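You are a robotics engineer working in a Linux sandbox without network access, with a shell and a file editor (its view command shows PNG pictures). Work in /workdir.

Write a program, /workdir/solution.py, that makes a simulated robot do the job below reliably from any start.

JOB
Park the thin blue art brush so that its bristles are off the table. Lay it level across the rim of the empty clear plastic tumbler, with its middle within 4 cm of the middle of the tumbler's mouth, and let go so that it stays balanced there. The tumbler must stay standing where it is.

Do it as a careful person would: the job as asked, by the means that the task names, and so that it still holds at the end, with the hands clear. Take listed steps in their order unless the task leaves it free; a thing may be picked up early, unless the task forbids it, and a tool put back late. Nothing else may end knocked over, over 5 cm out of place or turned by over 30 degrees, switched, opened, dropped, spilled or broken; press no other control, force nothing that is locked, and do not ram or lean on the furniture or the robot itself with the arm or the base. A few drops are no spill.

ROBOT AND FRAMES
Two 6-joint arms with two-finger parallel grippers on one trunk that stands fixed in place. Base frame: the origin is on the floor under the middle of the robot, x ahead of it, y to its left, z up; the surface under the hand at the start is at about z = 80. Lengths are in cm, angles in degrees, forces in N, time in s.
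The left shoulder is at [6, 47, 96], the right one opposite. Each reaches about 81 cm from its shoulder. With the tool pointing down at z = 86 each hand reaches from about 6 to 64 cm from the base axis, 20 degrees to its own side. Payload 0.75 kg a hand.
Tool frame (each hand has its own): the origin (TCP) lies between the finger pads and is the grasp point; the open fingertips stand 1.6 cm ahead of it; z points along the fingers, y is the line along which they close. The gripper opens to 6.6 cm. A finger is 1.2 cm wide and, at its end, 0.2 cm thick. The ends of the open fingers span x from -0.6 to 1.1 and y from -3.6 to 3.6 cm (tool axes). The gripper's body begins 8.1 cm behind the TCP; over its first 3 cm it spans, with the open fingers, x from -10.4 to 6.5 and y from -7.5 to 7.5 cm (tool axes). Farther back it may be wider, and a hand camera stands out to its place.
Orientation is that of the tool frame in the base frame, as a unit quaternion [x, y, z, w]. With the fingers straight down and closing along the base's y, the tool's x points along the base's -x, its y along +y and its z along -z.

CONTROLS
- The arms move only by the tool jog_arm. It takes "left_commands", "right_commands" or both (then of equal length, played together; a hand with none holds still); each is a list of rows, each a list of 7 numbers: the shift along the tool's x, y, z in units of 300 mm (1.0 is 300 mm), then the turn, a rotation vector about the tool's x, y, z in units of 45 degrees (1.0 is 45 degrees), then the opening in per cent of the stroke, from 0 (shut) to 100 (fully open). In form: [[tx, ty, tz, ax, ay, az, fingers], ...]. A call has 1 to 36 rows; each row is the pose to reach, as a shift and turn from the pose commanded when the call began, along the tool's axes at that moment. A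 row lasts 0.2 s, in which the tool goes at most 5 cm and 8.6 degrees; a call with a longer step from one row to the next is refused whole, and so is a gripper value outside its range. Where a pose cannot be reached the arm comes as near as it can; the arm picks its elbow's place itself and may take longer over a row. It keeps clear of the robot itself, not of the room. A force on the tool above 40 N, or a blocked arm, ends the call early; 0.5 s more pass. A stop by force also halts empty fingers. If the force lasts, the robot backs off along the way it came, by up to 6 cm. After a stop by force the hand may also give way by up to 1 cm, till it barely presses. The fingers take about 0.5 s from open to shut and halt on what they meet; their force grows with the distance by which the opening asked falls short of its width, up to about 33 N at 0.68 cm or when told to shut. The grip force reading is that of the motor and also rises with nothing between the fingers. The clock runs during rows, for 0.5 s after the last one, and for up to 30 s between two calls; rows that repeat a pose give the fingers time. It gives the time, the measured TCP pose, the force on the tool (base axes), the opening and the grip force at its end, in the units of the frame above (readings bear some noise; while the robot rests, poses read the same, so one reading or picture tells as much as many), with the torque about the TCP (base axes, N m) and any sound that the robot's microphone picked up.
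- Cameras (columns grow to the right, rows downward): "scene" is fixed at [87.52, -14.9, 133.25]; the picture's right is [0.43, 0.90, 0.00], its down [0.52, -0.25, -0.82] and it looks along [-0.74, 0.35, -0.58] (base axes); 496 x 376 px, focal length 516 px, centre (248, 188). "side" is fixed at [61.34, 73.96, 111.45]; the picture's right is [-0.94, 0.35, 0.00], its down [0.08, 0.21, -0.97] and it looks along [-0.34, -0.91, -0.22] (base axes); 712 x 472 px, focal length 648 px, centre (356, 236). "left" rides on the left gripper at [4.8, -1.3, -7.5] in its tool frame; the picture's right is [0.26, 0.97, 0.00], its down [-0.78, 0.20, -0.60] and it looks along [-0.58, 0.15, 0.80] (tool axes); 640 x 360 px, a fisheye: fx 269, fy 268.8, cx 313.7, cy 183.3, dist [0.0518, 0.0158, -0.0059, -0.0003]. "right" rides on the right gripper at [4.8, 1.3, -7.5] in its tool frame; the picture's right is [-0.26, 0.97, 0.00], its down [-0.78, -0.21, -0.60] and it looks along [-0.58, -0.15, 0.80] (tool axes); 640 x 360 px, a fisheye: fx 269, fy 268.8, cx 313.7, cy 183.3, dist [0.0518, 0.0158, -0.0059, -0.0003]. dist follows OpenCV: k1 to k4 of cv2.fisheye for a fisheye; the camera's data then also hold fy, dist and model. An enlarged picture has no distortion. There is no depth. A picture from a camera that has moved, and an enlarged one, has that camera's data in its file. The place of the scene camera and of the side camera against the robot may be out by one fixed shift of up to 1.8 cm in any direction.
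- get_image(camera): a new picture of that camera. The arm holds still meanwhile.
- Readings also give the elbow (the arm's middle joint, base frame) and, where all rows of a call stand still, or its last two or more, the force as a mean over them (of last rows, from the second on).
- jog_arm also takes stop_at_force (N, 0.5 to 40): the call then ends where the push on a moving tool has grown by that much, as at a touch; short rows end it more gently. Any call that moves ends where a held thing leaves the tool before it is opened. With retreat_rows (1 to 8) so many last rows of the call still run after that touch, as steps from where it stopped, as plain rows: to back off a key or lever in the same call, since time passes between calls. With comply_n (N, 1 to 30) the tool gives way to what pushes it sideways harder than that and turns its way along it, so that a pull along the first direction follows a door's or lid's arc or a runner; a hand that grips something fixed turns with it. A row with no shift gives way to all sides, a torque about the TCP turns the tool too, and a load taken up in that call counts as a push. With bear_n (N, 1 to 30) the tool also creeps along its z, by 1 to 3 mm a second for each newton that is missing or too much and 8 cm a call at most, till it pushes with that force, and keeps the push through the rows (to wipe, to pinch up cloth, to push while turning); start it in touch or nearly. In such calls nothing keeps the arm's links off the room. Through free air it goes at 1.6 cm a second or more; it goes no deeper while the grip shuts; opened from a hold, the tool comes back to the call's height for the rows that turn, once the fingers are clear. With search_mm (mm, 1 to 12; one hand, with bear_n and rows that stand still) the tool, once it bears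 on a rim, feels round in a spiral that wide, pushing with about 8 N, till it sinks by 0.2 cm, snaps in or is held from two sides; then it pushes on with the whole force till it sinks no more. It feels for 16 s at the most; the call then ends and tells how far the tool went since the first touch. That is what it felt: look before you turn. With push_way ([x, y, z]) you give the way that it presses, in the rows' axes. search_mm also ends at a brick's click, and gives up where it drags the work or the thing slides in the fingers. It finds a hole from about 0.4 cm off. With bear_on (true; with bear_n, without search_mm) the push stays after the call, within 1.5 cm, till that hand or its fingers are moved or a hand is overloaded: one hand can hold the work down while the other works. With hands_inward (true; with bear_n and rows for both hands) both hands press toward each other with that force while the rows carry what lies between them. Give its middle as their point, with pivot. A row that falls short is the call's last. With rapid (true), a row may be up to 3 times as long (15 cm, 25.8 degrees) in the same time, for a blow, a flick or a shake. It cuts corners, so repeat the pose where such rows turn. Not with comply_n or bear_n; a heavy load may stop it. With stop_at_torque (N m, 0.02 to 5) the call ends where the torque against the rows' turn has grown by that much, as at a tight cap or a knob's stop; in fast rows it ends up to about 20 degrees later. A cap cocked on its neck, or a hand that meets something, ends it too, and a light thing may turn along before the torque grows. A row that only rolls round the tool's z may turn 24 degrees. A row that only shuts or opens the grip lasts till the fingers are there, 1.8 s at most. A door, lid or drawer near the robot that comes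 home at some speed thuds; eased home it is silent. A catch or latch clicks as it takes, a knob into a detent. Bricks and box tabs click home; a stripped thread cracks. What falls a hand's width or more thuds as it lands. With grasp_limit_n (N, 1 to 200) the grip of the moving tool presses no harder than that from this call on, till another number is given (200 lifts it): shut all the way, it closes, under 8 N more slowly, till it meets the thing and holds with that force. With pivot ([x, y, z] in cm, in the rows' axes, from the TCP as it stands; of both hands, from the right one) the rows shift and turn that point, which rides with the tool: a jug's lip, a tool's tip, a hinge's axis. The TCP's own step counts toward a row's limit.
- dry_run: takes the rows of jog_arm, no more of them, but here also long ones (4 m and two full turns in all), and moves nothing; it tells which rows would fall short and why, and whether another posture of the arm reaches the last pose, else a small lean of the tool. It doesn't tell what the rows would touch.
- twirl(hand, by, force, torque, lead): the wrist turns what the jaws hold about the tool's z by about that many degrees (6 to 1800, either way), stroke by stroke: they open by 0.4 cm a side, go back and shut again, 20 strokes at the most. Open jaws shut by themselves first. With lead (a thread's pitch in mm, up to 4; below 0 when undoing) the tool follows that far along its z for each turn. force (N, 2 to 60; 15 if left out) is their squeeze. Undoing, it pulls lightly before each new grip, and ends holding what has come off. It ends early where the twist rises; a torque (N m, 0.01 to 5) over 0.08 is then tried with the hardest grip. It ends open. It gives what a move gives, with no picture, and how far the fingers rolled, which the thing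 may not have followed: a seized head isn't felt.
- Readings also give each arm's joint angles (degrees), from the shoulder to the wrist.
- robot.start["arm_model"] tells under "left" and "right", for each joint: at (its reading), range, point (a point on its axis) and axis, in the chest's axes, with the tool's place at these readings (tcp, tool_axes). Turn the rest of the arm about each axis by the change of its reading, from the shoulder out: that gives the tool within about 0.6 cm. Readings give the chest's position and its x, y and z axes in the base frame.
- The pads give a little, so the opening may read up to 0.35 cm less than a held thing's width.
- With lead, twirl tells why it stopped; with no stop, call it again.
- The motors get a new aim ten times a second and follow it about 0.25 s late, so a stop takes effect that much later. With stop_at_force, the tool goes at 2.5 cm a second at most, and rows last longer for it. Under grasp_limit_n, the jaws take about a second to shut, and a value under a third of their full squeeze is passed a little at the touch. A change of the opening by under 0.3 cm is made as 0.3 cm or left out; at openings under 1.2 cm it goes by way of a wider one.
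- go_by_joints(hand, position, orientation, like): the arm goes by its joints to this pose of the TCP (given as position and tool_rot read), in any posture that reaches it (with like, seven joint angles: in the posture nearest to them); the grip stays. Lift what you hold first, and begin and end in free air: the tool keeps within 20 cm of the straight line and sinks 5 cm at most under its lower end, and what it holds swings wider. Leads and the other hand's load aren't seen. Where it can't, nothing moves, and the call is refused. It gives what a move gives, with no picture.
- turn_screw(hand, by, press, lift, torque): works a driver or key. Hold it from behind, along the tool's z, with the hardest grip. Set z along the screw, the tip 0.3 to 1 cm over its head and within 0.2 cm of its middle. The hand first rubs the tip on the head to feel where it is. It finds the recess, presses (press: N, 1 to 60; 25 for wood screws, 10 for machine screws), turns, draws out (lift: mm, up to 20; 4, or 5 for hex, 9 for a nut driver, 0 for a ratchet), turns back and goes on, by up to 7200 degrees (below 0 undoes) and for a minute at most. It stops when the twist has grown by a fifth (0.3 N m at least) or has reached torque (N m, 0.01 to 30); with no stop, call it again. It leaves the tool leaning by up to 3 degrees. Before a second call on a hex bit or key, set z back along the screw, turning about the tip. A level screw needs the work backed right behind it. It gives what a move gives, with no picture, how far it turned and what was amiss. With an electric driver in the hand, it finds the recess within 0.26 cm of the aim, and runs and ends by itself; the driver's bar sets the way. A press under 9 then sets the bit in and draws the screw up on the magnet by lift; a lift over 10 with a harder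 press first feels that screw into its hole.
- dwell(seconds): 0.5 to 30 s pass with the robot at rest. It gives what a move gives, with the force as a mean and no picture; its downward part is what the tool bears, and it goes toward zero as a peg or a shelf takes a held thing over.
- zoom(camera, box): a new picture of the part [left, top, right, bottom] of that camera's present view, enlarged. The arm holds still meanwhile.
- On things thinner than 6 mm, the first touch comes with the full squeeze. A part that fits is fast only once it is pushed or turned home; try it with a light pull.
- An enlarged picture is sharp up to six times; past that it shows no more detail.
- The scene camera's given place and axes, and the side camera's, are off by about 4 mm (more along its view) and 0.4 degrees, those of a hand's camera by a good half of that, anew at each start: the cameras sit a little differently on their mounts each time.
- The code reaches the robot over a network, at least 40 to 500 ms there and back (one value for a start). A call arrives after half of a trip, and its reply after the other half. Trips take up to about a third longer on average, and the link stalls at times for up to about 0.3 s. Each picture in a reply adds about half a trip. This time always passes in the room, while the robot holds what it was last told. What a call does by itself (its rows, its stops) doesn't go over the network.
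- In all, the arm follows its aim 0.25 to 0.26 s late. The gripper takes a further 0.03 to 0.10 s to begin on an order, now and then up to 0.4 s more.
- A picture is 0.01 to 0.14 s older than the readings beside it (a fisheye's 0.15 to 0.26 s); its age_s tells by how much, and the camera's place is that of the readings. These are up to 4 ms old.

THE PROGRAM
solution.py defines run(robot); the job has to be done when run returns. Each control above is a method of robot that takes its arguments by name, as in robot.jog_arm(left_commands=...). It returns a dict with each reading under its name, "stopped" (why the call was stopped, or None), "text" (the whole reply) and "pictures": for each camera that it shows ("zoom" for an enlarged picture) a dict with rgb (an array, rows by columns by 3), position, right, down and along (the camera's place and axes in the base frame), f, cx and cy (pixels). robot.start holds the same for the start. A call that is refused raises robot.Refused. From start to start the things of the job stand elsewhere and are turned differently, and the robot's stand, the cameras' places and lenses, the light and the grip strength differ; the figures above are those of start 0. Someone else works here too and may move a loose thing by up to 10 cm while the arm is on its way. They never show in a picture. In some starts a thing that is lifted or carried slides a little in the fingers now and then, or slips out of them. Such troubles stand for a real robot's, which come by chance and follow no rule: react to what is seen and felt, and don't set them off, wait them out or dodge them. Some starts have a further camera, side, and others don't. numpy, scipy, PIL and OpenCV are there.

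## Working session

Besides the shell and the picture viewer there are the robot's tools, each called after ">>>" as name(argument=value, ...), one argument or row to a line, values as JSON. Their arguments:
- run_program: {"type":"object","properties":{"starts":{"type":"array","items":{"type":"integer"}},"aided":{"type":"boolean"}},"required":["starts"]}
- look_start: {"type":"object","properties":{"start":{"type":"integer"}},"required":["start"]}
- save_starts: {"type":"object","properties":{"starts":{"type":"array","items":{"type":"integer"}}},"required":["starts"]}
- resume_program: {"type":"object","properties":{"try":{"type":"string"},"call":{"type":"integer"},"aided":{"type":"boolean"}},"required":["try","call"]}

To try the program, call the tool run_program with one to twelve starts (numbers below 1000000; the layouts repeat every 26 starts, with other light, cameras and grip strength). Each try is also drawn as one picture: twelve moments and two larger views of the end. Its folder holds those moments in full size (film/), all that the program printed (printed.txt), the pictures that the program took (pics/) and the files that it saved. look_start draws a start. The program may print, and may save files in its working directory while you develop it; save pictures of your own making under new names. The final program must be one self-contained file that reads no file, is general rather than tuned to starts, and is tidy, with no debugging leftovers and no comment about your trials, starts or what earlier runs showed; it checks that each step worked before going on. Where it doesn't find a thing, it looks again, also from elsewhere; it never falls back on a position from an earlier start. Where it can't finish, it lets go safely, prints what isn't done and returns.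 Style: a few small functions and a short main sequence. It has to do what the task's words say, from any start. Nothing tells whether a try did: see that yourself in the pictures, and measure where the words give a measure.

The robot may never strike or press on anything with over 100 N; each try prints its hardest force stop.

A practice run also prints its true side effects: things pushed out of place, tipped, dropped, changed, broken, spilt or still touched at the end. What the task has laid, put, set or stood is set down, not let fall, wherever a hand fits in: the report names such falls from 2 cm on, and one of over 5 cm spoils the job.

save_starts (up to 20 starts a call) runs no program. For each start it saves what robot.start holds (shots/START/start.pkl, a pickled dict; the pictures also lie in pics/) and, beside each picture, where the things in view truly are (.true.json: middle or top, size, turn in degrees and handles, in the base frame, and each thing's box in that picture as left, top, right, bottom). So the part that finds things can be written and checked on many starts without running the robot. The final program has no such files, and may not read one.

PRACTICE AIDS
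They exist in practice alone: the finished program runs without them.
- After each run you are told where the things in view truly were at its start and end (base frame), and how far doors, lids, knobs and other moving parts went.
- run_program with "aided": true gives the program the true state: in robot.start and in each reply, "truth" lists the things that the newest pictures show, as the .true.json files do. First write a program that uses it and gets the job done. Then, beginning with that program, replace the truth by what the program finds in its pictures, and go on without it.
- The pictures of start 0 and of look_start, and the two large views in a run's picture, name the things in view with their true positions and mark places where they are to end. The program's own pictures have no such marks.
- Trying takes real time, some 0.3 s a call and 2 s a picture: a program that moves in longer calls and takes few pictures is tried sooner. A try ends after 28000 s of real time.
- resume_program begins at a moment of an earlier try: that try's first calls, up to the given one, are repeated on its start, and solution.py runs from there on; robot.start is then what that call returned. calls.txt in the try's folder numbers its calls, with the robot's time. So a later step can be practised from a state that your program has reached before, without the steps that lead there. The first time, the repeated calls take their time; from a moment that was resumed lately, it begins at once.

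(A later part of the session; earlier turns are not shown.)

```bash
cd /workdir; head -c 1500 runs/005_start0/printed.txt | head -4; cat > solution.py <<'E'
import numpy as np, pickle, time
from scipy.spatial.transform import Rotation as Rot
LOG=[]; OUT=open('out.txt','w')
def P(*a): print(*a,file=OUT,flush=True)
def down(yaw):
    return Rot.from_euler('z',yaw,degrees=True)*Rot.from_quat([0,1,0,0])
class Arm:
    def __init__(s,robot,side):
        s.robot=robot; s.side=side; s.r=robot.start; s.grip=100; s.cp=s.p; s.cR=s.R
    @property
    def p(s): return np.array(s.r[s.side+'_position'])
    @property
    def R(s): return Rot.from_quat(s.r[s.side+'_tool_rot'])
    def move(s,p=None,R=None,grip=None,step=3.0,hold=0,tag='',**kw):
        p=s.cp if p is None else np.array(p,float); R=s.cR if R is None else R
        d=s.cR.inv().apply(p-s.cp); w=(s.cR.inv()*R).as_rotvec(degrees=True)
        n=int(max(1,np.ceil(np.linalg.norm(d)/step),np.ceil(np.linalg.norm(w)/8)))
        if grip is not None: s.grip=grip
        rows=[[*(d*k/n/30),*(w*k/n/45),s.grip] for k in list(range(1,n+1))+[n]*hold]
        s.r=s.robot.jog_arm(**{s.side+'_commands':[[float(x) for x in r] for r in rows]},**kw)
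        s.cp,s.cR=p,R
        if s.r['stopped']: s.cp=np.array([p[0],p[1],s.p[2]])
        s.show(tag); LOG.append((tag,s.r))
    def show(s,tag):
        P(tag,'cmd',s.cp.round(2),'off',(s.p-s.cp).round(2),'rot',(s.R*s.cR.inv()).as_rotvec(degrees=True).round(1),'F',s.r[s.side+'_contact_force'],'gap',s.r[s.side+'_finger_gap'],(s.r['stopped'] or '')[:60],'t',s.r['time'],[l for l in s.r['text'].split('\n') if not l.startswith(('left','right','time','chest','stopped'))] or '')
def thing(r,name):
    c=[t for t in r['truth'] if t['name']==name and t['centre'][0]<63]
    return c[0] if c else None
def brief(t): return t and (t['centre'],t['yaw'],t['tilt'])
def proj(c,X):
    d=np.array(X)-c['position']; z=d@c['along']
    return np.array([c['cx']+c['f']*(d@c['right'])/z,c['cy']+c['f']*(d@c['down'])/z])
def run(robot):
    try: main(robot)
    finally: pickle.dump(LOG,open('log.pkl','wb'))
def main(robot):
    st=robot.start; LOG.append(('start',st))
    S={'b':thing(st,'art brush'),'c':thing(st,'plastic tumbler')}
    def look(cam,tag):
        r=robot.get_image(camera=cam); LOG.append((tag,r))
        b=thing(r,'art brush'); c=thing(r,'plastic tumbler')
        S['b']=b or S['b']; S['c']=c or S['c']
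        P('   ',tag,brief(b),brief(c))
    def zoom(X,cam,half,tag):
        c=st['pictures'][cam]; u=proj(c,X); h=half*c['f']/np.linalg.norm(X-c['position']); H,W=c['rgb'].shape[:2]
        box=[max(0,u[0]-h),max(0,u[1]-h*.75),min(W,u[0]+h),min(H,u[1]+h*.75)]
        try: LOG.append((tag,robot.zoom(camera=cam,box=[int(v) for v in box])))
        except robot.Refused as e: P(e)
    b,c=S['b'],S['c']
    GAP=[-.6,0,.5,1.0][int(abs(st['left_position'][0]*100)+.5)%4]
    zoom(np.array(c['centre']),'scene',8,'zcup')
    side='left' if b['centre'][1]+c['centre'][1]>0 else 'right'
    A=Arm(robot,side); O=Arm(robot,'right' if side=='left' else 'left')
    sg=1 if side=='left' else -1
    O.move([30,-sg*38,106],down(0),tag='other'); A.r=O.r
    def target():
        b=S['b']; yaw=(b['yaw']+90+sg*40)%180-90-sg*40
        return np.array(b['centre'])+1.0*np.array([np.cos(np.radians(b['yaw'])),np.sin(np.radians(b['yaw'])),0]),yaw
    B,yaw=target()
    A.move([B[0],B[1],98],down(yaw),tag='hover'); look(side,'hover98')
    for z in (91,85):
        B,yaw=target()
        A.move([B[0],B[1],z],down(yaw),grip=50,tag='hover'); look(side,f'hover{z}')
    B,yaw=target()
    A.move([*(A.cp+B-A.p)[:2],83.3],down(yaw),tag='pre')
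    A.move([*A.cp[:2],80.0],tag='touch',step=0.3,stop_at_force=4); P('touch z',A.p[2])
    look(side,'touched')
    A.move(grip=0,hold=5,tag='close',grasp_limit_n=15)
    look(side,'closed')
    A.move([*A.cp[:2],93],tag='lift'); look(side,'lifted')
    C=np.array(S['c']['centre'])
    A.move([C[0],C[1],93],tag='over'); look(side,'over')
    C=np.array(S['c']['centre'])
    def grip_point():
        b=S['b']; return np.array(b['centre'])+1.0*np.array([np.cos(np.radians(b['yaw'])),np.sin(np.radians(b['yaw'])),0])
    if A.r[side+'_finger_gap']<.3: print('lost'); return
    d=C-grip_point()
    A.move(A.cp+[d[0],d[1],(87.8+2.5)-S['b']['centre'][2]],step=1,tag='near'); look(side,'near')
    for k in range(4):
        dz=S['b']['centre'][2]-87.8
        if dz<GAP+.2: break
        A.move(A.cp+[0,0,-(dz-GAP)*(.7 if dz-GAP>1.2 else 1)],step=.3,tag='lower'); look(side,f'lower{k}')
        if GAP<0 and dz-GAP<=1.2: break
    rel=brief(S['b']); 
    zoom(C+[0,0,3],'scene',14,'zon')
    A.move(grip=18,hold=2,tag='open'); A.move(grip=50,hold=1,tag='open'); look(side,'opened')
    A.move(A.cp+[0,0,10],grip=50,tag='away'); look(side,'away')
    robot.dwell(seconds=5); look('scene','end')
    print('GAP',GAP,'release',rel,'end',brief(S['b']),brief(S['c']))
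E
```

```text
go cmd [ 46.   5. 102.] off [-2.2   3.68  1.53] rot [ 0.1 -0.2 11. ] F [-1.4, 2.0, 1.8]  t 2.3
still cmd [ 46.   5. 102.] off [-2.2   3.64  1.53] rot [ 0.  -0.2 11. ] F [-9.6, 9.9, -4.3]  t 4.1
still cmd [ 46.   5. 102.] off [-2.23  3.61  1.53] rot [ 0.  -0.2 10.8] F [-10.0, 9.2, -3.1]  t 5.9
dwell cmd [ 46.   5. 102.] off [-2.23  3.58  1.51] rot [-0.1 -0.1 10.8] F [-6.6, 6.6, -1.8]  t 9.6
```

>>> run_program(
  starts=[1,2,3,4,5,6,7,8,9,10,11,12],
  aided=true,
)

```text
start 1: the program ran to its end; ended at 26 s after 17 calls; force stops 0; side effects: art brush lies in tumbler empty, not on its rim; picture: runs/006_start1/film.png
truly, at the start (base frame, cm): art brush middle [39.6, -12.9, 80.5], turned -153.0 degrees; plastic tumbler middle [47.5, 0.6, 83.6], turned -25.0 degrees; pink-tipped cup-g stirring stick middle [65.8, -1.1, 85.4], turned -12.0 degrees; orange-tipped cup-a stirring stick middle [67.5, -31.1, 85.6], turned -108.0 degrees; paint cup middle [67.1, 5.3, 83.7], turned -90.0 degrees; orange-tipped cup-g stirring stick middle [68.4, 12.2, 85.6], turned 99.0 degrees; paint cup middle [68.1, 13.9, 83.7], turned -90.0 degrees; pink-tipped cup-l stirring stick middle [68.2, -22.5, 85.6], turned -93.0 degrees; paint cup middle [67.0, -32.7, 83.7], turned -90.0 degrees; paint cup middle [68.1, -24.2, 83.7], turned -90.0 degrees; paint cup middle [67.3, -1.4, 83.7], turned -90.0 degrees; pink-tipped cup-p stirring stick middle [69.0, 22.8, 85.6], turned 132.0 degrees; yellow-tipped cup-a stirring stick middle [68.5, -39.8, 85.6], turned -114.0 degrees; paint cup middle [67.8, 24.0, 83.7], turned -90.0 degrees; orange-tipped cup-l stirring stick middle [66.6, -7.9, 85.4], turned -9.0 degrees; paint cup middle [68.2, -15.0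, 83.7], turned -90.0 degrees
truly, at the end (base frame, cm): art brush middle [32.9, -9.1, 80.4], turned -162.0 degrees; plastic tumbler middle [47.5, 0.6, 83.6], turned -25.0 degrees; pink-tipped cup-g stirring stick middle [65.8, -1.1, 85.4], turned -12.0 degrees; orange-tipped cup-l stirring stick middle [66.6, -7.9, 85.4], turned -9.0 degrees; paint cup middle [67.3, -1.4, 83.7], turned -90.0 degrees; paint cup middle [67.1, 5.3, 83.7], turned -90.0 degrees; paint cup middle [68.1, -8.1, 83.7], turned -90.0 degrees; paint cup middle [68.2, -15.0, 83.7], turned -90.0 degrees; yellow-tipped cup-l stirring stick middle [69.4, -14.2, 85.4], turned -147.0 degrees; orange-tipped cup-g stirring stick middle [68.4, 12.2, 85.6], turned 99.0 degrees; paint cup middle [68.1, 13.9, 83.7], turned -90.0 degrees; paint cup middle [68.1, -24.2, 83.7], turned -90.0 degrees; paper cup middle [76.4, -4.1, 83.1], turned -75.0 degrees; pink-tipped cup-p stirring stick middle [69.0, 22.8, 85.6], turned 132.0 degrees; paper cup middle [76.4, 11.5, 83.1], turned -82.0 degrees; paint cup middle [67.8, 24.0, 83.7], turned -90.0 degrees
lost

start 2: the program ran to its end; ended at 43 s after 31 calls; force stops 0; side effects: none; picture: runs/006_start2/film.png
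truly, at the start (base frame, cm): art brush middle [34.5, 19.0, 80.5], turned 90.0 degrees; plastic tumbler middle [44.9, 9.3, 83.6], turned -147.0 degrees; pink-tipped cup-g stirring stick middle [65.8, 3.9, 85.4], turned -12.0 degrees; orange-tipped cup-l stirring stick middle [66.6, -2.9, 85.4], turned -9.0 degrees; paint cup middle [67.3, 3.6, 83.7], turned -90.0 degrees; paint cup middle [68.1, -3.1, 83.7], turned -90.0 degrees; paint cup middle [68.2, -10.0, 83.7], turned -90.0 degrees; yellow-tipped cup-l stirring stick middle [69.4, -9.2, 85.4], turned -147.0 degrees; paint cup middle [67.8, 29.1, 83.7], turned -90.0 degrees; paint cup middle [67.1, 10.3, 83.7], turned -90.0 degrees; pink-tipped cup-p stirring stick middle [69.0, 27.8, 85.6], turned 132.0 degrees; yellow-tipped cup-p stirring stick middle [69.4, 34.9, 85.4], turned 36.0 degrees; pink-tipped cup-l stirring stick middle [68.2, -17.5, 85.6], turned -93.0 degrees; orange-tipped cup-g stirring stick middle [68.4, 17.3, 85.6], turned 99.0 degrees; paint cup middle [68.1, 18.9, 83.7], turned -90.0 degrees; paint cup middle [68.1, -19.2, 83.7], turned -90.0 degrees
truly, at the end (base frame, cm): art brush middle [45.3, 8.2, 87.7], turned 86.0 degrees; plastic tumbler middle [44.9, 9.1, 83.6], turned -146.0 degrees; pink-tipped cup-g stirring stick middle [65.8, 3.9, 85.4], turned -12.0 degrees; paint cup middle [67.1, 10.3, 83.7], turned -90.0 degrees; paint cup middle [67.3, 3.6, 83.7], turned -90.0 degrees; orange-tipped cup-g stirring stick middle [68.4, 17.3, 85.6], turned 99.0 degrees; orange-tipped cup-l stirring stick middle [66.6, -2.9, 85.4], turned -9.0 degrees; paint cup middle [68.1, 18.9, 83.7], turned -90.0 degrees; paint cup middle [68.1, -3.1, 83.7], turned -90.0 degrees; pink-tipped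 cup-p stirring stick middle [69.0, 27.8, 85.6], turned 132.0 degrees; yellow-tipped cup-l stirring stick middle [69.4, -9.2, 85.4], turned -147.0 degrees; paint cup middle [67.8, 29.1, 83.7], turned -90.0 degrees; paint cup middle [68.2, -10.0, 83.7], turned -90.0 degrees; paper cup middle [76.4, 16.6, 83.1], turned -82.0 degrees; paper cup middle [76.4, 0.9, 83.1], turned -75.0 degrees; yellow-tipped cup-p stirring stick middle [69.4, 34.9, 85.4], turned 36.0 degrees
GAP 1.0 release ([45.2, 8.0, 88.7], 84.0, 19) end ([45.3, 8.2, 87.7], 86.0, 17) ([44.9, 9.1, 83.6], -146.0, 0)

start 3: the program ran to its end; ended at 24 s after 17 calls; force stops 0; side effects: art brush lies in tumbler empty, not on its rim; picture: runs/006_start3/film.png
truly, at the start (base frame, cm): art brush middle [34.8, -8.7, 80.5], turned 82.0 degrees; plastic tumbler middle [47.3, -7.7, 83.6], turned -162.0 degrees; pink-tipped cup-g stirring stick middle [65.8, -1.1, 85.4], turned -12.0 degrees; paint cup middle [67.1, 5.3, 83.7], turned -90.0 degrees; orange-tipped cup-g stirring stick middle [68.4, 12.2, 85.6], turned 99.0 degrees; pink-tipped cup-l stirring stick middle [68.2, -22.5, 85.6], turned -93.0 degrees; paint cup middle [68.1, 13.9, 83.7], turned -90.0 degrees; orange-tipped cup-a stirring stick middle [67.5, -31.1, 85.6], turned -108.0 degrees; orange-tipped cup-l stirring stick middle [66.6, -7.9, 85.4], turned -9.0 degrees; paint cup middle [68.1, -24.2, 83.7], turned -90.0 degrees; paint cup middle [67.3, -1.4, 83.7], turned -90.0 degrees; paint cup middle [68.2, -15.0, 83.7], turned -90.0 degrees; yellow-tipped cup-l stirring stick middle [69.4, -14.2, 85.4], turned -147.0 degrees; paint cup middle [67.0, -32.7, 83.7], turned -90.0 degrees; pink-tipped cup-p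 stirring stick middle [69.0, 22.8, 85.6], turned 132.0 degrees; paint cup middle [67.8, 24.0, 83.7], turned -90.0 degrees
truly, at the end (base frame, cm): art brush middle [37.5, -1.1, 80.5], turned 80.0 degrees; plastic tumbler middle [47.3, -7.7, 83.6], turned -162.0 degrees; orange-tipped cup-l stirring stick middle [66.6, -7.9, 85.4], turned -9.0 degrees; pink-tipped cup-g stirring stick middle [65.8, -1.1, 85.4], turned -12.0 degrees; paint cup middle [68.1, -8.1, 83.7], turned -90.0 degrees; paint cup middle [67.3, -1.4, 83.7], turned -90.0 degrees; paint cup middle [68.2, -15.0, 83.7], turned -90.0 degrees; yellow-tipped cup-l stirring stick middle [69.4, -14.2, 85.4], turned -147.0 degrees; paint cup middle [67.1, 5.3, 83.7], turned -90.0 degrees; pink-tipped cup-l stirring stick middle [68.2, -22.5, 85.6], turned -93.0 degrees; paint cup middle [68.1, -24.2, 83.7], turned -90.0 degrees; orange-tipped cup-g stirring stick middle [68.4, 12.2, 85.6], turned 99.0 degrees; paper cup middle [76.4, -4.1, 83.1], turned -75.0 degrees; paint cup middle [68.1, 13.9, 83.7], turned -90.0 degrees; paper cup middle [77.2, -11.6, 83.1], turned -85.0 degrees; paper cup middle [76.4, 11.5, 83.1], turned -82.0 degrees
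lost

start 4: the program ran to its end; ended at 19 s after 17 calls; force stops 0; side effects: art brush lies in tumbler empty, not on its rim; picture: runs/006_start4/film.png
truly, at the start (base frame, cm): art brush middle [31.1, 2.7, 80.5], turned 148.0 degrees; plastic tumbler middle [46.9, 4.1, 83.6], turned -92.0 degrees; orange-tipped cup-g stirring stick middle [68.4, 17.3, 85.6], turned 99.0 degrees; pink-tipped cup-p stirring stick middle [69.0, 27.8, 85.6], turned 132.0 degrees; paint cup middle [68.1, 18.9, 83.7], turned -90.0 degrees; paint cup middle [67.8, 29.1, 83.7], turned -90.0 degrees; orange-tipped cup-l stirring stick middle [66.6, -2.9, 85.4], turned -9.0 degrees; pink-tipped cup-l stirring stick middle [68.2, -17.5, 85.6], turned -93.0 degrees; paint cup middle [67.1, 10.3, 83.7], turned -90.0 degrees; pink-tipped cup-g stirring stick middle [65.8, 3.9, 85.4], turned -12.0 degrees; yellow-tipped cup-p stirring stick middle [69.4, 34.9, 85.4], turned 36.0 degrees; paint cup middle [68.2, -10.0, 83.7], turned -90.0 degrees; orange-tipped cup-a stirring stick middle [67.5, -26.1, 85.6], turned -108.0 degrees; yellow-tipped cup-l stirring stick middle [69.4, -9.2, 85.4], turned -147.0 degrees; paint cup middle [68.1, -19.2, 83.7], turned -90.0 degrees; paint cup middle [68.1, -3.1, 83.7], turned -90.0 degrees
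truly, at the end (base frame, cm): art brush middle [33.3, -6.9, 80.5], turned 159.0 degrees; plastic tumbler middle [46.9, 4.1, 83.6], turned -92.0 degrees; pink-tipped cup-g stirring stick middle [65.8, 3.9, 85.4], turned -12.0 degrees; orange-tipped cup-l stirring stick middle [66.6, -2.9, 85.4], turned -9.0 degrees; paint cup middle [67.3, 3.6, 83.7], turned -90.0 degrees; paint cup middle [67.1, 10.3, 83.7], turned -90.0 degrees; paint cup middle [68.1, -3.1, 83.7], turned -90.0 degrees; paint cup middle [68.2, -10.0, 83.7], turned -90.0 degrees; paint cup middle [68.1, 18.9, 83.7], turned -90.0 degrees; pink-tipped cup-l stirring stick middle [68.2, -17.5, 85.6], turned -93.0 degrees; paper cup middle [76.4, 0.9, 83.1], turned -75.0 degrees; paint cup middle [68.1, -19.2, 83.7], turned -90.0 degrees; pink-tipped cup-p stirring stick middle [69.0, 27.8, 85.6], turned 132.0 degrees; paint cup middle [67.8, 29.1, 83.7], turned -90.0 degrees; orange-tipped cup-a stirring stick middle [67.5, -26.1, 85.6], turned -108.0 degrees; paint cup middle [67.0, -27.7, 83.7], turned -90.0 degrees
lost

start 5: the program ran to its end; ended at 37 s after 31 calls; force stops 0; side effects: none; picture: runs/006_start5/film.png
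truly, at the start (base frame, cm): art brush middle [25.2, 3.2, 80.5], turned -96.0 degrees; plastic tumbler middle [37.3, 2.9, 83.6], turned 47.0 degrees; pink-tipped cup-p stirring stick middle [69.0, 22.8, 85.6], turned 132.0 degrees; orange-tipped cup-g stirring stick middle [68.4, 12.3, 85.6], turned 99.0 degrees; paint cup middle [67.8, 24.1, 83.7], turned -90.0 degrees; paint cup middle [68.1, 13.9, 83.7], turned -90.0 degrees; yellow-tipped cup-p stirring stick middle [69.4, 29.9, 85.4], turned 36.0 degrees; paint cup middle [67.1, 5.3, 83.7], turned -90.0 degrees; pink-tipped cup-g stirring stick middle [65.8, -1.1, 85.4], turned -12.0 degrees; paint cup middle [70.6, 30.8, 83.7], turned -90.0 degrees; paint cup middle [67.3, -1.4, 83.7], turned -90.0 degrees; paint cup middle [69.7, 38.0, 83.7], turned -90.0 degrees; orange-tipped cup-p stirring stick middle [71.0, 38.7, 85.4], turned -150.0 degrees; orange-tipped cup-l stirring stick middle [66.6, -7.9, 85.4], turned -9.0 degrees; paper cup middle [76.4, 11.6, 83.1], turned -82.0 degrees; paper cup middle [77.4, 18.8, 83.1], turned -58.0 degrees
truly, at the end (base frame, cm): art brush middle [37.7, 3.5, 87.7], turned -98.0 degrees; plastic tumbler middle [37.3, 3.1, 83.6], turned 47.0 degrees; pink-tipped cup-g stirring stick middle [65.8, -1.1, 85.4], turned -12.0 degrees; paint cup middle [67.1, 5.3, 83.7], turned -90.0 degrees; paint cup middle [67.3, -1.4, 83.7], turned -90.0 degrees; orange-tipped cup-l stirring stick middle [66.6, -7.9, 85.4], turned -9.0 degrees; orange-tipped cup-g stirring stick middle [68.4, 12.3, 85.6], turned 99.0 degrees; paint cup middle [68.1, -8.1, 83.7], turned -90.0 degrees; paint cup middle [68.1, 13.9, 83.7], turned -90.0 degrees; paint cup middle [68.2, -15.0, 83.7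], turned -90.0 degrees; pink-tipped cup-p stirring stick middle [69.0, 22.8, 85.6], turned 132.0 degrees; paint cup middle [67.8, 24.1, 83.7], turned -90.0 degrees; paper cup middle [76.4, -4.1, 83.1], turned -75.0 degrees; paper cup middle [76.4, 11.6, 83.1], turned -82.0 degrees; orange-tipped cup-a stirring stick middle [67.5, -31.1, 85.6], turned -108.0 degrees; yellow-tipped cup-a stirring stick middle [68.5, -39.8, 85.6], turned -114.0 degrees
GAP 0.5 release ([37.7, 3.6, 88.4], -98.0, 1) end ([37.7, 3.5, 87.7], -98.0, 1) ([37.3, 3.1, 83.6], 47.0, 0)

start 6: the program ran to its end; ended at 21 s after 17 calls; force stops 0; side effects: art brush lies in tumbler empty, not on its rim; picture: runs/006_start6/film.png
truly, at the start (base frame, cm): art brush middle [34.5, 5.7, 80.5], turned 55.0 degrees; plastic tumbler middle [52.4, 5.8, 83.6], turned 6.0 degrees; orange-tipped cup-l stirring stick middle [71.6, -2.9, 85.4], turned -9.0 degrees; orange-tipped cup-g stirring stick middle [73.4, 17.2, 85.6], turned 99.0 degrees; paint cup middle [73.1, 18.9, 83.7], turned -90.0 degrees; pink-tipped cup-p stirring stick middle [74.0, 27.8, 85.6], turned 132.0 degrees; paint cup middle [72.8, 29.0, 83.7], turned -90.0 degrees; pink-tipped cup-g stirring stick middle [70.8, 3.9, 85.4], turned -12.0 degrees; paint cup middle [72.1, 10.3, 83.7], turned -90.0 degrees; paint cup middle [73.2, -10.0, 83.7], turned -90.0 degrees; pink-tipped cup-l stirring stick middle [73.2, -17.5, 85.6], turned -93.0 degrees; paint cup middle [73.1, -3.2, 83.7], turned -90.0 degrees; yellow-tipped cup-l stirring stick middle [74.4, -9.2, 85.4], turned -147.0 degrees; paint cup middle [73.1, -19.2, 83.7], turned -90.0 degrees; yellow-tipped cup-p stirring stick middle [74.4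, 34.9, 85.4], turned 36.0 degrees; paint cup middle [72.3, 3.6, 83.7], turned -90.0 degrees
truly, at the end (base frame, cm): art brush middle [33.0, 7.2, 80.4], turned 33.0 degrees; plastic tumbler middle [52.4, 5.8, 83.6], turned 6.0 degrees; pink-tipped cup-g stirring stick middle [70.8, 3.9, 85.4], turned -12.0 degrees; paint cup middle [72.1, 10.3, 83.7], turned -90.0 degrees; paint cup middle [72.3, 3.6, 83.7], turned -90.0 degrees; orange-tipped cup-l stirring stick middle [71.6, -2.9, 85.4], turned -9.0 degrees; orange-tipped cup-g stirring stick middle [73.4, 17.2, 85.6], turned 99.0 degrees; paint cup middle [73.1, -3.2, 83.7], turned -90.0 degrees; paint cup middle [73.1, 18.9, 83.7], turned -90.0 degrees; paint cup middle [73.2, -10.0, 83.7], turned -90.0 degrees; yellow-tipped cup-l stirring stick middle [74.4, -9.2, 85.4], turned -147.0 degrees; paper cup middle [81.4, 0.9, 83.1], turned -75.0 degrees; pink-tipped cup-l stirring stick middle [73.2, -17.5, 85.6], turned -93.0 degrees; paper cup middle [81.4, 16.5, 83.1], turned -82.0 degrees; paint cup middle [73.1, -19.2, 83.7], turned -90.0 degrees; paper cup middle [82.2, -6.6, 83.1], turned -85.0 degrees
lost

start 7: the program ran to its end; ended at 39 s after 31 calls; force stops 0; side effects: none; picture: runs/006_start7/film.png
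truly, at the start (base frame, cm): art brush middle [32.3, 9.5, 80.5], turned -112.0 degrees; plastic tumbler middle [45.5, 11.5, 83.6], turned -98.0 degrees; orange-tipped cup-l stirring stick middle [66.6, -2.9, 85.4], turned -9.0 degrees; pink-tipped cup-g stirring stick middle [65.8, 3.9, 85.4], turned -12.0 degrees; paint cup middle [68.2, -10.0, 83.7], turned -90.0 degrees; paint cup middle [68.1, -3.1, 83.7], turned -90.0 degrees; yellow-tipped cup-l stirring stick middle [69.4, -9.2, 85.4], turned -147.0 degrees; pink-tipped cup-l stirring stick middle [68.2, -17.5, 85.6], turned -93.0 degrees; paint cup middle [67.3, 3.6, 83.7], turned -90.0 degrees; paint cup middle [68.1, -19.2, 83.7], turned -90.0 degrees; orange-tipped cup-a stirring stick middle [67.5, -26.1, 85.6], turned -108.0 degrees; paint cup middle [67.1, 10.3, 83.7], turned -90.0 degrees; paint cup middle [67.0, -27.7, 83.7], turned -90.0 degrees; pink-tipped cup-p stirring stick middle [69.0, 27.8, 85.6], turned 132.0 degrees; orange-tipped cup-g stirring stick middle [68.4, 17.3, 85.6], turned 99.0 degrees; paint cup middle [67.8, 29.1, 83.7], turned -90.0 degrees
truly, at the end (base frame, cm): art brush middle [46.4, 12.4, 87.7], turned -115.0 degrees; plastic tumbler middle [45.5, 11.5, 83.6], turned -98.0 degrees; pink-tipped cup-g stirring stick middle [65.8, 3.9, 85.4], turned -12.0 degrees; paint cup middle [67.1, 10.3, 83.7], turned -90.0 degrees; orange-tipped cup-g stirring stick middle [68.4, 17.3, 85.6], turned 99.0 degrees; paint cup middle [67.3, 3.6, 83.7], turned -90.0 degrees; paint cup middle [68.1, 18.9, 83.7], turned -90.0 degrees; orange-tipped cup-l stirring stick middle [66.6, -2.9, 85.4], turned -9.0 degrees; paint cup middle [68.1, -3.1, 83.7], turned -90.0 degrees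; pink-tipped cup-p stirring stick middle [69.0, 27.8, 85.6], turned 132.0 degrees; paint cup middle [67.8, 29.1, 83.7], turned -90.0 degrees; yellow-tipped cup-l stirring stick middle [69.4, -9.2, 85.4], turned -147.0 degrees; paint cup middle [68.2, -10.0, 83.7], turned -90.0 degrees; paper cup middle [76.4, 16.6, 83.1], turned -82.0 degrees; paper cup middle [76.4, 0.9, 83.1], turned -75.0 degrees; yellow-tipped cup-p stirring stick middle [69.4, 34.9, 85.4], turned 36.0 degrees
GAP 0 release ([46.3, 12.3, 87.9], -115.0, 2) end ([46.4, 12.4, 87.7], -115.0, 1) ([45.5, 11.5, 83.6], -98.0, 0)

start 8: the program ran to its end; ended at 20 s after 17 calls; force stops 0; side effects: art brush lies in tumbler empty, not on its rim; picture: runs/006_start8/film.png
truly, at the start (base frame, cm): art brush middle [42.4, 0.5, 80.5], turned 119.0 degrees; plastic tumbler middle [54.0, 5.0, 83.6], turned -90.0 degrees; orange-tipped cup-g stirring stick middle [73.4, 17.3, 85.6], turned 99.0 degrees; paint cup middle [73.1, 18.9, 83.7], turned -90.0 degrees; paint cup middle [72.1, 10.3, 83.7], turned -90.0 degrees; pink-tipped cup-g stirring stick middle [70.8, 3.9, 85.4], turned -12.0 degrees; pink-tipped cup-p stirring stick middle [74.0, 27.8, 85.6], turned 132.0 degrees; paint cup middle [72.8, 29.1, 83.7], turned -90.0 degrees; paint cup middle [72.3, 3.6, 83.7], turned -90.0 degrees; yellow-tipped cup-p stirring stick middle [74.4, 34.9, 85.4], turned 36.0 degrees; orange-tipped cup-l stirring stick middle [71.6, -2.9, 85.4], turned -9.0 degrees; paint cup middle [75.6, 35.8, 83.7], turned -90.0 degrees
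truly, at the end (base frame, cm): art brush middle [42.8, -7.2, 80.5], turned 121.0 degrees; plastic tumbler middle [54.0, 5.0, 83.6], turned -90.0 degrees; paint cup middle [72.1, 10.3, 83.7], turned -90.0 degrees; pink-tipped cup-g stirring stick middle [70.8, 3.9, 85.4], turned -12.0 degrees; orange-tipped cup-g stirring stick middle [73.4, 17.3, 85.6], turned 99.0 degrees; paint cup middle [73.1, 18.9, 83.7], turned -90.0 degrees; paint cup middle [72.3, 3.6, 83.7], turned -90.0 degrees; orange-tipped cup-l stirring stick middle [71.6, -2.9, 85.4], turned -9.0 degrees; paint cup middle [72.8, 29.1, 83.7], turned -90.0 degrees; pink-tipped cup-p stirring stick middle [74.0, 27.8, 85.6], turned 132.0 degrees; paint cup middle [73.1, -3.1, 83.7], turned -90.0 degrees; paper cup middle [81.4, 16.6, 83.1], turned -82.0 degrees; yellow-tipped cup-p stirring stick middle [74.4, 34.9, 85.4], turned 36.0 degrees; paint cup middle [73.2, -10.0, 83.7], turned -90.0 degrees; paper cup middle [82.4, 23.8, 83.1], turned -58.0 degrees; paper cup middle [81.4, 0.9, 83.1], turned -75.0 degrees
lost

start 9: the program ran to its end; ended at 36 s after 29 calls; force stops 0; side effects: art brush lies in tumbler empty, not on its rim; picture: runs/006_start9/film.png
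truly, at the start (base frame, cm): art brush middle [43.4, -14.3, 80.5], turned -176.0 degrees; plastic tumbler middle [53.6, -1.8, 83.6], turned 165.0 degrees; orange-tipped cup-l stirring stick middle [71.6, -12.9, 85.4], turned -9.0 degrees; orange-tipped cup-g stirring stick middle [73.4, 7.2, 85.6], turned 99.0 degrees; paint cup middle [73.1, 8.9, 83.7], turned -90.0 degrees; paint cup middle [72.1, 0.3, 83.7], turned -90.0 degrees; pink-tipped cup-g stirring stick middle [70.8, -6.1, 85.4], turned -12.0 degrees; pink-tipped cup-l stirring stick middle [73.2, -27.5, 85.6], turned -93.0 degrees; paint cup middle [72.8, 19.0, 83.7], turned -90.0 degrees; paint cup middle [73.2, -20.0, 83.7], turned -90.0 degrees; pink-tipped cup-p stirring stick middle [74.0, 17.8, 85.6], turned 132.0 degrees; yellow-tipped cup-l stirring stick middle [74.4, -19.2, 85.4], turned -147.0 degrees; paint cup middle [73.1, -13.2, 83.7], turned -90.0 degrees; paint cup middle [73.1, -29.2, 83.7], turned -90.0 degrees; paint cup middle [72.3, -6.4, 83.7], turned -90.0 degrees; orange-tipped cup-a stirring stick middle [72.5, -36.1, 85.6], turned -108.0 degrees
truly, at the end (base frame, cm): art brush middle [49.4, -6.9, 80.5], turned -180.0 degrees; plastic tumbler middle [53.6, -1.8, 83.6], turned 165.0 degrees; pink-tipped cup-g stirring stick middle [70.8, -6.1, 85.4], turned -12.0 degrees; orange-tipped cup-l stirring stick middle [71.6, -12.9, 85.4], turned -9.0 degrees; paint cup middle [72.3, -6.4, 83.7], turned -90.0 degrees; paint cup middle [72.1, 0.3, 83.7], turned -90.0 degrees; paint cup middle [73.1, -13.2, 83.7], turned -90.0 degrees; paint cup middle [73.2, -20.0, 83.7], turned -90.0 degrees; orange-tipped cup-g stirring stick middle [73.4, 7.2, 85.6], turned 99.0 degrees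; yellow-tipped cup-l stirring stick middle [74.4, -19.2, 85.4], turned -147.0 degrees; paint cup middle [73.1, 8.9, 83.7], turned -90.0 degrees; pink-tipped cup-l stirring stick middle [73.2, -27.5, 85.6], turned -93.0 degrees; paper cup middle [81.4, -9.1, 83.1], turned -75.0 degrees; paint cup middle [73.1, -29.2, 83.7], turned -90.0 degrees; pink-tipped cup-p stirring stick middle [74.0, 17.8, 85.6], turned 132.0 degrees; paper cup middle [82.2, -16.6, 83.1], turned -85.0 degrees
GAP 0.5 release ([49.3, -6.9, 87.8], 180.0, 36) end ([49.4, -6.9, 80.5], -180.0, 36) ([53.6, -1.8, 83.6], 165.0, 0)

start 10: the program ran to its end; ended at 37 s after 29 calls; force stops 0; side effects: none; picture: runs/006_start10/film.png
truly, at the start (base frame, cm): art brush middle [35.3, -13.3, 80.5], turned 56.0 degrees; plastic tumbler middle [49.0, -5.0, 83.6], turned -90.0 degrees; orange-tipped cup-a stirring stick middle [67.5, -36.1, 85.6], turned -108.0 degrees; pink-tipped cup-l stirring stick middle [68.2, -27.5, 85.6], turned -93.0 degrees; paint cup middle [67.0, -37.7, 83.7], turned -90.0 degrees; paint cup middle [68.1, -29.2, 83.7], turned -90.0 degrees; yellow-tipped cup-a stirring stick middle [68.5, -44.8, 85.6], turned -114.0 degrees; paint cup middle [68.2, -20.0, 83.7], turned -90.0 degrees; paint cup middle [67.8, -46.3, 83.7], turned -90.0 degrees; orange-tipped cup-l stirring stick middle [66.6, -12.9, 85.4], turned -9.0 degrees; pink-tipped cup-a stirring stick middle [68.6, -52.5, 85.4], turned -168.0 degrees; paint cup middle [67.2, -52.8, 83.7], turned -90.0 degrees; paint cup middle [68.1, -13.1, 83.7], turned -90.0 degrees; pink-tipped cup-g stirring stick middle [65.8, -6.1, 85.4], turned -12.0 degrees; orange-tipped cup-g stirring stick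 middle [68.4, 7.3, 85.6], turned 99.0 degrees; paint cup middle [67.1, 0.3, 83.7], turned -90.0 degrees
truly, at the end (base frame, cm): art brush middle [47.1, -6.6, 87.7], turned 58.0 degrees; plastic tumbler middle [49.0, -5.0, 83.6], turned -90.0 degrees; pink-tipped cup-g stirring stick middle [65.8, -6.1, 85.4], turned -12.0 degrees; orange-tipped cup-l stirring stick middle [66.6, -12.9, 85.4], turned -9.0 degrees; paint cup middle [67.3, -6.4, 83.7], turned -90.0 degrees; paint cup middle [67.1, 0.3, 83.7], turned -90.0 degrees; paint cup middle [68.1, -13.1, 83.7], turned -90.0 degrees; orange-tipped cup-g stirring stick middle [68.4, 7.3, 85.6], turned 99.0 degrees; yellow-tipped cup-l stirring stick middle [69.4, -19.2, 85.4], turned -147.0 degrees; paint cup middle [68.2, -20.0, 83.7], turned -90.0 degrees; paint cup middle [68.1, 8.9, 83.7], turned -90.0 degrees; paper cup middle [76.4, -9.1, 83.1], turned -75.0 degrees; pink-tipped cup-l stirring stick middle [68.2, -27.5, 85.6], turned -93.0 degrees; paint cup middle [68.1, -29.2, 83.7], turned -90.0 degrees; pink-tipped cup-p stirring stick middle [69.0, 17.8, 85.6], turned 132.0 degrees; paper cup middle [76.4, 6.6, 83.1], turned -82.0 degrees
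GAP 0.5 release ([47.1, -6.6, 87.5], 58.0, 1) end ([47.1, -6.6, 87.7], 58.0, 1) ([49.0, -5.0, 83.6], -90.0, 0)

start 11: the program ran to its end; ended at 19 s after 17 calls; force stops 0; side effects: art brush lies in tumbler empty, not on its rim; picture: runs/006_start11/film.png
truly, at the start (base frame, cm): art brush middle [34.7, -2.3, 80.5], turned 105.0 degrees; plastic tumbler middle [46.6, -1.7, 83.6], turned -26.0 degrees; paint cup middle [67.8, 14.0, 83.7], turned -90.0 degrees; pink-tipped cup-p stirring stick middle [69.0, 12.8, 85.6], turned 132.0 degrees; orange-tipped cup-g stirring stick middle [68.4, 2.2, 85.6], turned 99.0 degrees; paint cup middle [68.1, 3.9, 83.7], turned -90.0 degrees; yellow-tipped cup-p stirring stick middle [69.4, 19.9, 85.4], turned 36.0 degrees; paint cup middle [67.1, -4.7, 83.7], turned -90.0 degrees; paint cup middle [70.6, 20.8, 83.7], turned -90.0 degrees; pink-tipped cup-g stirring stick middle [65.8, -11.1, 85.4], turned -12.0 degrees; paint cup middle [69.7, 28.0, 83.7], turned -90.0 degrees; orange-tipped cup-p stirring stick middle [71.0, 28.7, 85.4], turned -150.0 degrees; paint cup middle [67.3, -11.4, 83.7], turned -90.0 degrees; plastic tumbler middle [68.1, 36.0, 83.8], turned -90.0 degrees
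truly, at the end (base frame, cm): art brush middle [30.2, -9.4, 80.5], turned 107.0 degrees; plastic tumbler middle [46.6, -1.7, 83.6], turned -26.0 degrees; pink-tipped cup-g stirring stick middle [65.8, -11.1, 85.4], turned -12.0 degrees; paint cup middle [67.1, -4.7, 83.7], turned -90.0 degrees; orange-tipped cup-g stirring stick middle [68.4, 2.2, 85.6], turned 99.0 degrees; paint cup middle [67.3, -11.4, 83.7], turned -90.0 degrees; paint cup middle [68.1, 3.9, 83.7], turned -90.0 degrees; orange-tipped cup-l stirring stick middle [66.6, -17.9, 85.4], turned -9.0 degrees; paint cup middle [68.1, -18.1, 83.7], turned -90.0 degrees; pink-tipped cup-p stirring stick middle [69.0, 12.8, 85.6], turned 132.0 degrees; paint cup middle [67.8, 14.0, 83.7], turned -90.0 degrees; paper cup middle [76.4, 1.5, 83.1], turned -82.0 degrees; yellow-tipped cup-l stirring stick middle [69.4, -24.2, 85.4], turned -147.0 degrees; paint cup middle [68.2, -25.0, 83.7], turned -90.0 degrees; yellow-tipped cup-p stirring stick middle [69.4, 19.9, 85.4], turned 36.0 degrees; paper cup middle [76.4, -14.1, 83.1], turned -75.0 degrees
lost

start 12: the program ran to its end; ended at 41 s after 31 calls; force stops 0; side effects: none; picture: runs/006_start12/film.png
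truly, at the start (base frame, cm): art brush middle [33.3, 10.3, 80.5], turned 79.0 degrees; plastic tumbler middle [44.7, 10.5, 83.6], turned 31.0 degrees; pink-tipped cup-g stirring stick middle [65.8, -1.1, 85.4], turned -12.0 degrees; orange-tipped cup-l stirring stick middle [66.6, -7.9, 85.4], turned -9.0 degrees; paint cup middle [67.3, -1.4, 83.7], turned -90.0 degrees; paint cup middle [68.1, -8.1, 83.7], turned -90.0 degrees; paint cup middle [68.2, -15.0, 83.7], turned -90.0 degrees; yellow-tipped cup-l stirring stick middle [69.4, -14.2, 85.4], turned -147.0 degrees; paint cup middle [67.1, 5.3, 83.7], turned -90.0 degrees; pink-tipped cup-l stirring stick middle [68.2, -22.5, 85.6], turned -93.0 degrees; yellow-tipped cup-p stirring stick middle [69.4, 29.9, 85.4], turned 36.0 degrees; paint cup middle [68.1, -24.2, 83.7], turned -90.0 degrees; orange-tipped cup-g stirring stick middle [68.4, 12.2, 85.6], turned 99.0 degrees; pink-tipped cup-p stirring stick middle [69.0, 22.8, 85.6], turned 132.0 degrees; paint cup middle [67.8, 24.0, 83.7], turned -90.0 degrees; orange-tipped cup-p stirring stick middle [71.0, 38.7, 85.4], turned -150.0 degrees
truly, at the end (base frame, cm): art brush middle [44.7, 9.4, 87.7], turned 75.0 degrees; plastic tumbler middle [44.7, 10.5, 83.6], turned 31.0 degrees; orange-tipped cup-g stirring stick middle [68.4, 12.2, 85.6], turned 99.0 degrees; paint cup middle [67.1, 5.3, 83.7], turned -90.0 degrees; pink-tipped cup-g stirring stick middle [65.8, -1.1, 85.4], turned -12.0 degrees; paint cup middle [68.1, 13.9, 83.7], turned -90.0 degrees; paint cup middle [67.3, -1.4, 83.7], turned -90.0 degrees; pink-tipped cup-p stirring stick middle [69.0, 22.8, 85.6], turned 132.0 degrees; paint cup middle [67.8, 24.0, 83.7], turned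 -90.0 degrees; orange-tipped cup-l stirring stick middle [66.6, -7.9, 85.4], turned -9.0 degrees; paint cup middle [68.1, -8.1, 83.7], turned -90.0 degrees; yellow-tipped cup-p stirring stick middle [69.4, 29.9, 85.4], turned 36.0 degrees; paper cup middle [76.4, 11.5, 83.1], turned -82.0 degrees; paint cup middle [70.6, 30.8, 83.7], turned -90.0 degrees; paper cup middle [77.4, 18.8, 83.1], turned -58.0 degrees; yellow-tipped cup-l stirring stick middle [69.4, -14.2, 85.4], turned -147.0 degrees
GAP -0.6 release ([44.7, 9.4, 87.5], 75.0, 1) end ([44.7, 9.4, 87.7], 75.0, 1) ([44.7, 10.5, 83.6], 31.0, 0)
```

```bash
cd /workdir; for i in 1 3 4 6 8 11 9; do echo == $i; grep -E '^    |^touch z|^close|^lift|^touch' runs/006_start$i/out.txt | sed -E 's/rot \[[^]]*\] //; s/\(\[/[/g; s/  +/ /g' | cut -c1-130; done; for i in 2 5 7 10 12; do grep -E 'touch z' runs/006_start$i/out.txt; done
```

```text
== 1
 hover98 [39.6, -12.9, 80.5], -153.0, 0) [47.5, 0.6, 83.6], -25.0, 0)
 hover91 [39.6, -12.9, 80.5], -153.0, 0) [47.5, 0.6, 83.6], -25.0, 0)
 hover85 [32.9, -9.1, 80.4], -162.0, 73) [47.5, 0.6, 83.6], -25.0, 0)
touch cmd [31.78 -9.71 82.9 ] off [ 0.26 -0.06 0. ] F [-5.4, -6.1, -1.1] gap 3.28 stopped in row 4 (right hand): the force on the 
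touch z 82.9
 touched [32.9, -9.1, 80.4], -162.0, 72) [47.5, 0.6, 83.6], -25.0, 0)
close cmd [31.78 -9.71 82.9 ] off [ 0.17 -0.07 0. ] F [5.0, 5.6, 1.8] gap 0.0 t 19.4 
 closed [32.9, -9.1, 80.4], -162.0, 72) [47.5, 0.6, 83.6], -25.0, 0)
lift cmd [31.78 -9.71 93. ] off [ 0.04 -0.14 -1.28] F [-0.7, -2.0, -8.0] gap 0.0 t 22.0 
 lifted [32.9, -9.1, 80.4], -162.0, 72) [47.5, 0.6, 83.6], -25.0, 0)
 over [32.9, -9.1, 80.4], -162.0, 72) [47.5, 0.6, 83.6], -25.0, 0)
== 3
 hover98 [34.8, -8.7, 80.5], 82.0, 0) [47.3, -7.7, 83.6], -162.0, 0)
 hover91 [34.8, -8.7, 80.5], 82.0, 0) [47.3, -7.7, 83.6], -162.0, 0)
 hover85 [37.4, -1.5, 80.5], 80.0, 0) [47.3, -7.7, 83.6], -162.0, 0)
touch cmd [37.22 -0.56 82.52] off [ 0.15 -0.2 0. ] F [0.3, -0.3, -1.9] gap 3.29 stopped in row 5 (right hand): the force on the to
touch z 82.52
 touched [37.5, -1.1, 80.5], 80.0, 0) [47.3, -7.7, 83.6], -162.0, 0)
close cmd [37.22 -0.56 82.52] off [ 0.14 -0.18 0.44] F [-0.3, -0.6, 1.4] gap 0.0 t 18.1 
 closed [37.5, -1.1, 80.5], 80.0, 0) [47.3, -7.7, 83.6], -162.0, 0)
lift cmd [37.22 -0.56 93. ] off [-0.09 -0.2 -1.41] F [-1.0, 0.1, -7.3] gap 0.0 t 20.4 
 lifted [37.5, -1.1, 80.5], 80.0, 0) [47.3, -7.7, 83.6], -162.0, 0)
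 over [37.5, -1.1, 80.5], 80.0, 0) [47.3, -7.7, 83.6], -162.0, 0)
== 4
 hover98 [31.1, 2.7, 80.5], 148.0, 0) [46.9, 4.1, 83.6], -92.0, 0)
 hover91 [31.1, 2.7, 80.5], 148.0, 0) [46.9, 4.1, 83.6], -92.0, 0)
 hover85 [32.3, -2.0, 80.5], 150.0, 2) [46.9, 4.1, 83.6], -92.0, 0)
touch cmd [31.14 -1.19 83.26] off [ 0.23 -0.08 0. ] F [4.0, -6.1, 0.4] gap 3.3 stopped in row 4 (left hand): the force on the tool
touch z 83.26
 touched [33.3, -6.9, 80.5], 159.0, 54) [46.9, 4.1, 83.6], -92.0, 0)
close cmd [31.14 -1.19 83.26] off [ 0.13 0.11 -0.02] F [0.8, -1.7, 1.1] gap 0.0 t 14.6 
 closed [33.3, -6.9, 80.5], 159.0, 54) [46.9, 4.1, 83.6], -92.0, 0)
lift cmd [31.14 -1.19 93. ] off [ 0.14 0.19 -1.78] F [-1.9, 3.0, -8.4] gap 0.0 t 16.6 
 lifted [33.3, -6.9, 80.5], 159.0, 54) [46.9, 4.1, 83.6], -92.0, 0)
 over [33.3, -6.9, 80.5], 159.0, 54) [46.9, 4.1, 83.6], -92.0, 0)
== 6
 hover98 [34.5, 5.7, 80.5], 55.0, 0) [52.4, 5.8, 83.6], 6.0, 0)
 hover91 [34.5, 5.7, 80.5], 55.0, 0) [52.4, 5.8, 83.6], 6.0, 0)
 hover85 [34.5, 5.7, 80.5], 55.0, 0) [52.4, 5.8, 83.6], 6.0, 0)
touch cmd [34.92 6.79 81.79] off [ 0.29 -0.34 0. ] F [7.5, -8.4, 4.1] gap 3.19 stopped in row 10 (left hand): the force on the too
touch z 81.79
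 touched [34.5, 5.7, 80.5], 55.0, 0) [52.4, 5.8, 83.6], 6.0, 0)
close cmd [34.92 6.79 81.79] off [ 0.24 -0.31 0.01] F [-1.7, 2.1, 0.8] gap 0.84 t 16.3 
 closed [34.5, 5.7, 80.5], 52.0, 1) [52.4, 5.8, 83.6], 6.0, 0)
lift cmd [34.92 6.79 91.41] off [0. 0.01 0. ] F [8.9, -11.0, 4.3] gap 0.0 stopped in row 4 (left hand): the held thing left the to
 lifted [33.0, 7.2, 80.4], 33.0, 72) [52.4, 5.8, 83.6], 6.0, 0)
 over [33.0, 7.2, 80.4], 33.0, 72) [52.4, 5.8, 83.6], 6.0, 0)
== 8
 hover98 [42.4, 0.5, 80.5], 119.0, 0) [54.0, 5.0, 83.6], -90.0, 0)
 hover91 [42.4, 0.5, 80.5], 119.0, 0) [54.0, 5.0, 83.6], -90.0, 0)
 hover85 [42.8, -7.2, 80.5], 121.0, 0) [54.0, 5.0, 83.6], -90.0, 0)
touch cmd [42.75 -8.29 85.18] off [-0.27 7.49 0. ] F [-6.0, 7.5, -3.0] gap 3.3 stopped in row 3 (left hand): the force on the tool
touch z 85.18
 touched [42.8, -7.2, 80.5], 121.0, 0) [54.0, 5.0, 83.6], -90.0, 0)
close cmd [42.75 -8.29 85.18] off [-0.18 7.45 0.3 ] F [5.6, -6.6, 1.4] gap 0.0 t 15.6 
 closed [42.8, -7.2, 80.5], 121.0, 0) [54.0, 5.0, 83.6], -90.0, 0)
lift cmd [42.75 -8.29 93. ] off [-0.47 7.78 -7.41] F [1.8, -2.3, -6.1] gap 0.0 t 17.1 
 lifted [42.8, -7.2, 80.5], 121.0, 0) [54.0, 5.0, 83.6], -90.0, 0)
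 over [42.8, -7.2, 80.5], 121.0, 0) [54.0, 5.0, 83.6], -90.0, 0)
== 11
 hover98 [34.7, -2.3, 80.5], 105.0, 0) [46.6, -1.7, 83.6], -26.0, 0)
 hover91 [34.7, -2.3, 80.5], 105.0, 0) [46.6, -1.7, 83.6], -26.0, 0)
 hover85 [32.0, -7.1, 80.5], 109.0, 16) [46.6, -1.7, 83.6], -26.0, 0)
touch cmd [31.63 -6.22 81.97] off [0.18 0.24 0. ] F [1.3, 2.0, -0.9] gap 3.28 stopped in row 8 (right hand): the force on the tool
touch z 81.97
 touched [30.2, -9.4, 80.5], 107.0, 54) [46.6, -1.7, 83.6], -26.0, 0)
close cmd [31.63 -6.22 81.97] off [ 0.09 0.13 -0.01] F [2.1, 1.7, -0.9] gap 0.0 t 15.4 
 closed [30.2, -9.4, 80.5], 107.0, 54) [46.6, -1.7, 83.6], -26.0, 0)
lift cmd [31.63 -6.22 93. ] off [-0.03 -0.12 -1.4 ] F [0.0, -0.7, -7.9] gap 0.0 t 17.0 
 lifted [30.2, -9.4, 80.5], 107.0, 54) [46.6, -1.7, 83.6], -26.0, 0)
 over [30.2, -9.4, 80.5], 107.0, 54) [46.6, -1.7, 83.6], -26.0, 0)
== 9
 hover98 [43.4, -14.3, 80.5], -176.0, 0) [53.6, -1.8, 83.6], 165.0, 0)
 hover91 [43.4, -14.3, 80.5], -176.0, 0) [53.6, -1.8, 83.6], 165.0, 0)
 hover85 [43.4, -14.3, 80.5], -176.0, 0) [53.6, -1.8, 83.6], 165.0, 0)
touch cmd [ 42.22 -14.61 81.54] off [0.23 0.35 0. ] F [1.6, 0.4, 1.3] gap 3.34 stopped in row 11 (right hand): the force on the to
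touch z 81.54
 touched [43.4, -14.3, 80.5], -176.0, 0) [53.6, -1.8, 83.6], 165.0, 0)
close cmd [ 42.22 -14.61 81.54] off [0.18 0.3 0. ] F [2.0, 2.3, 0.8] gap 0.8 t 15.7 
 closed [43.3, -13.9, 80.5], 179.0, 36) [53.6, -1.8, 83.6], 165.0, 0)
lift cmd [ 42.22 -14.61 93. ] off [-0.12 0.09 -1.73] F [-2.2, -1.9, -9.4] gap 0.8 t 17.6 
 lifted [42.9, -14.2, 90.2], 180.0, 37) [53.6, -1.8, 83.6], 165.0, 0)
 over [50.0, -6.4, 93.4], 180.0, 34) [53.6, -1.8, 83.6], 165.0, 0)
 near [49.5, -6.8, 91.7], 180.0, 35) [53.6, -1.8, 83.6], 165.0, 0)
 lower0 [49.3, -6.9, 87.8], 180.0, 36) [53.6, -1.8, 83.6], 165.0, 0)
 opened [49.4, -6.9, 80.5], -180.0, 36) [53.6, -1.8, 83.6], 165.0, 0)
 away [49.4, -6.9, 80.5], -180.0, 36) [53.6, -1.8, 83.6], 165.0, 0)
 end [49.4, -6.9, 80.5], -180.0, 36) [53.6, -1.8, 83.6], 165.0, 0)
touch z 81.6
touch z 81.75
touch z 81.72
touch z 81.94
touch z 81.57
```

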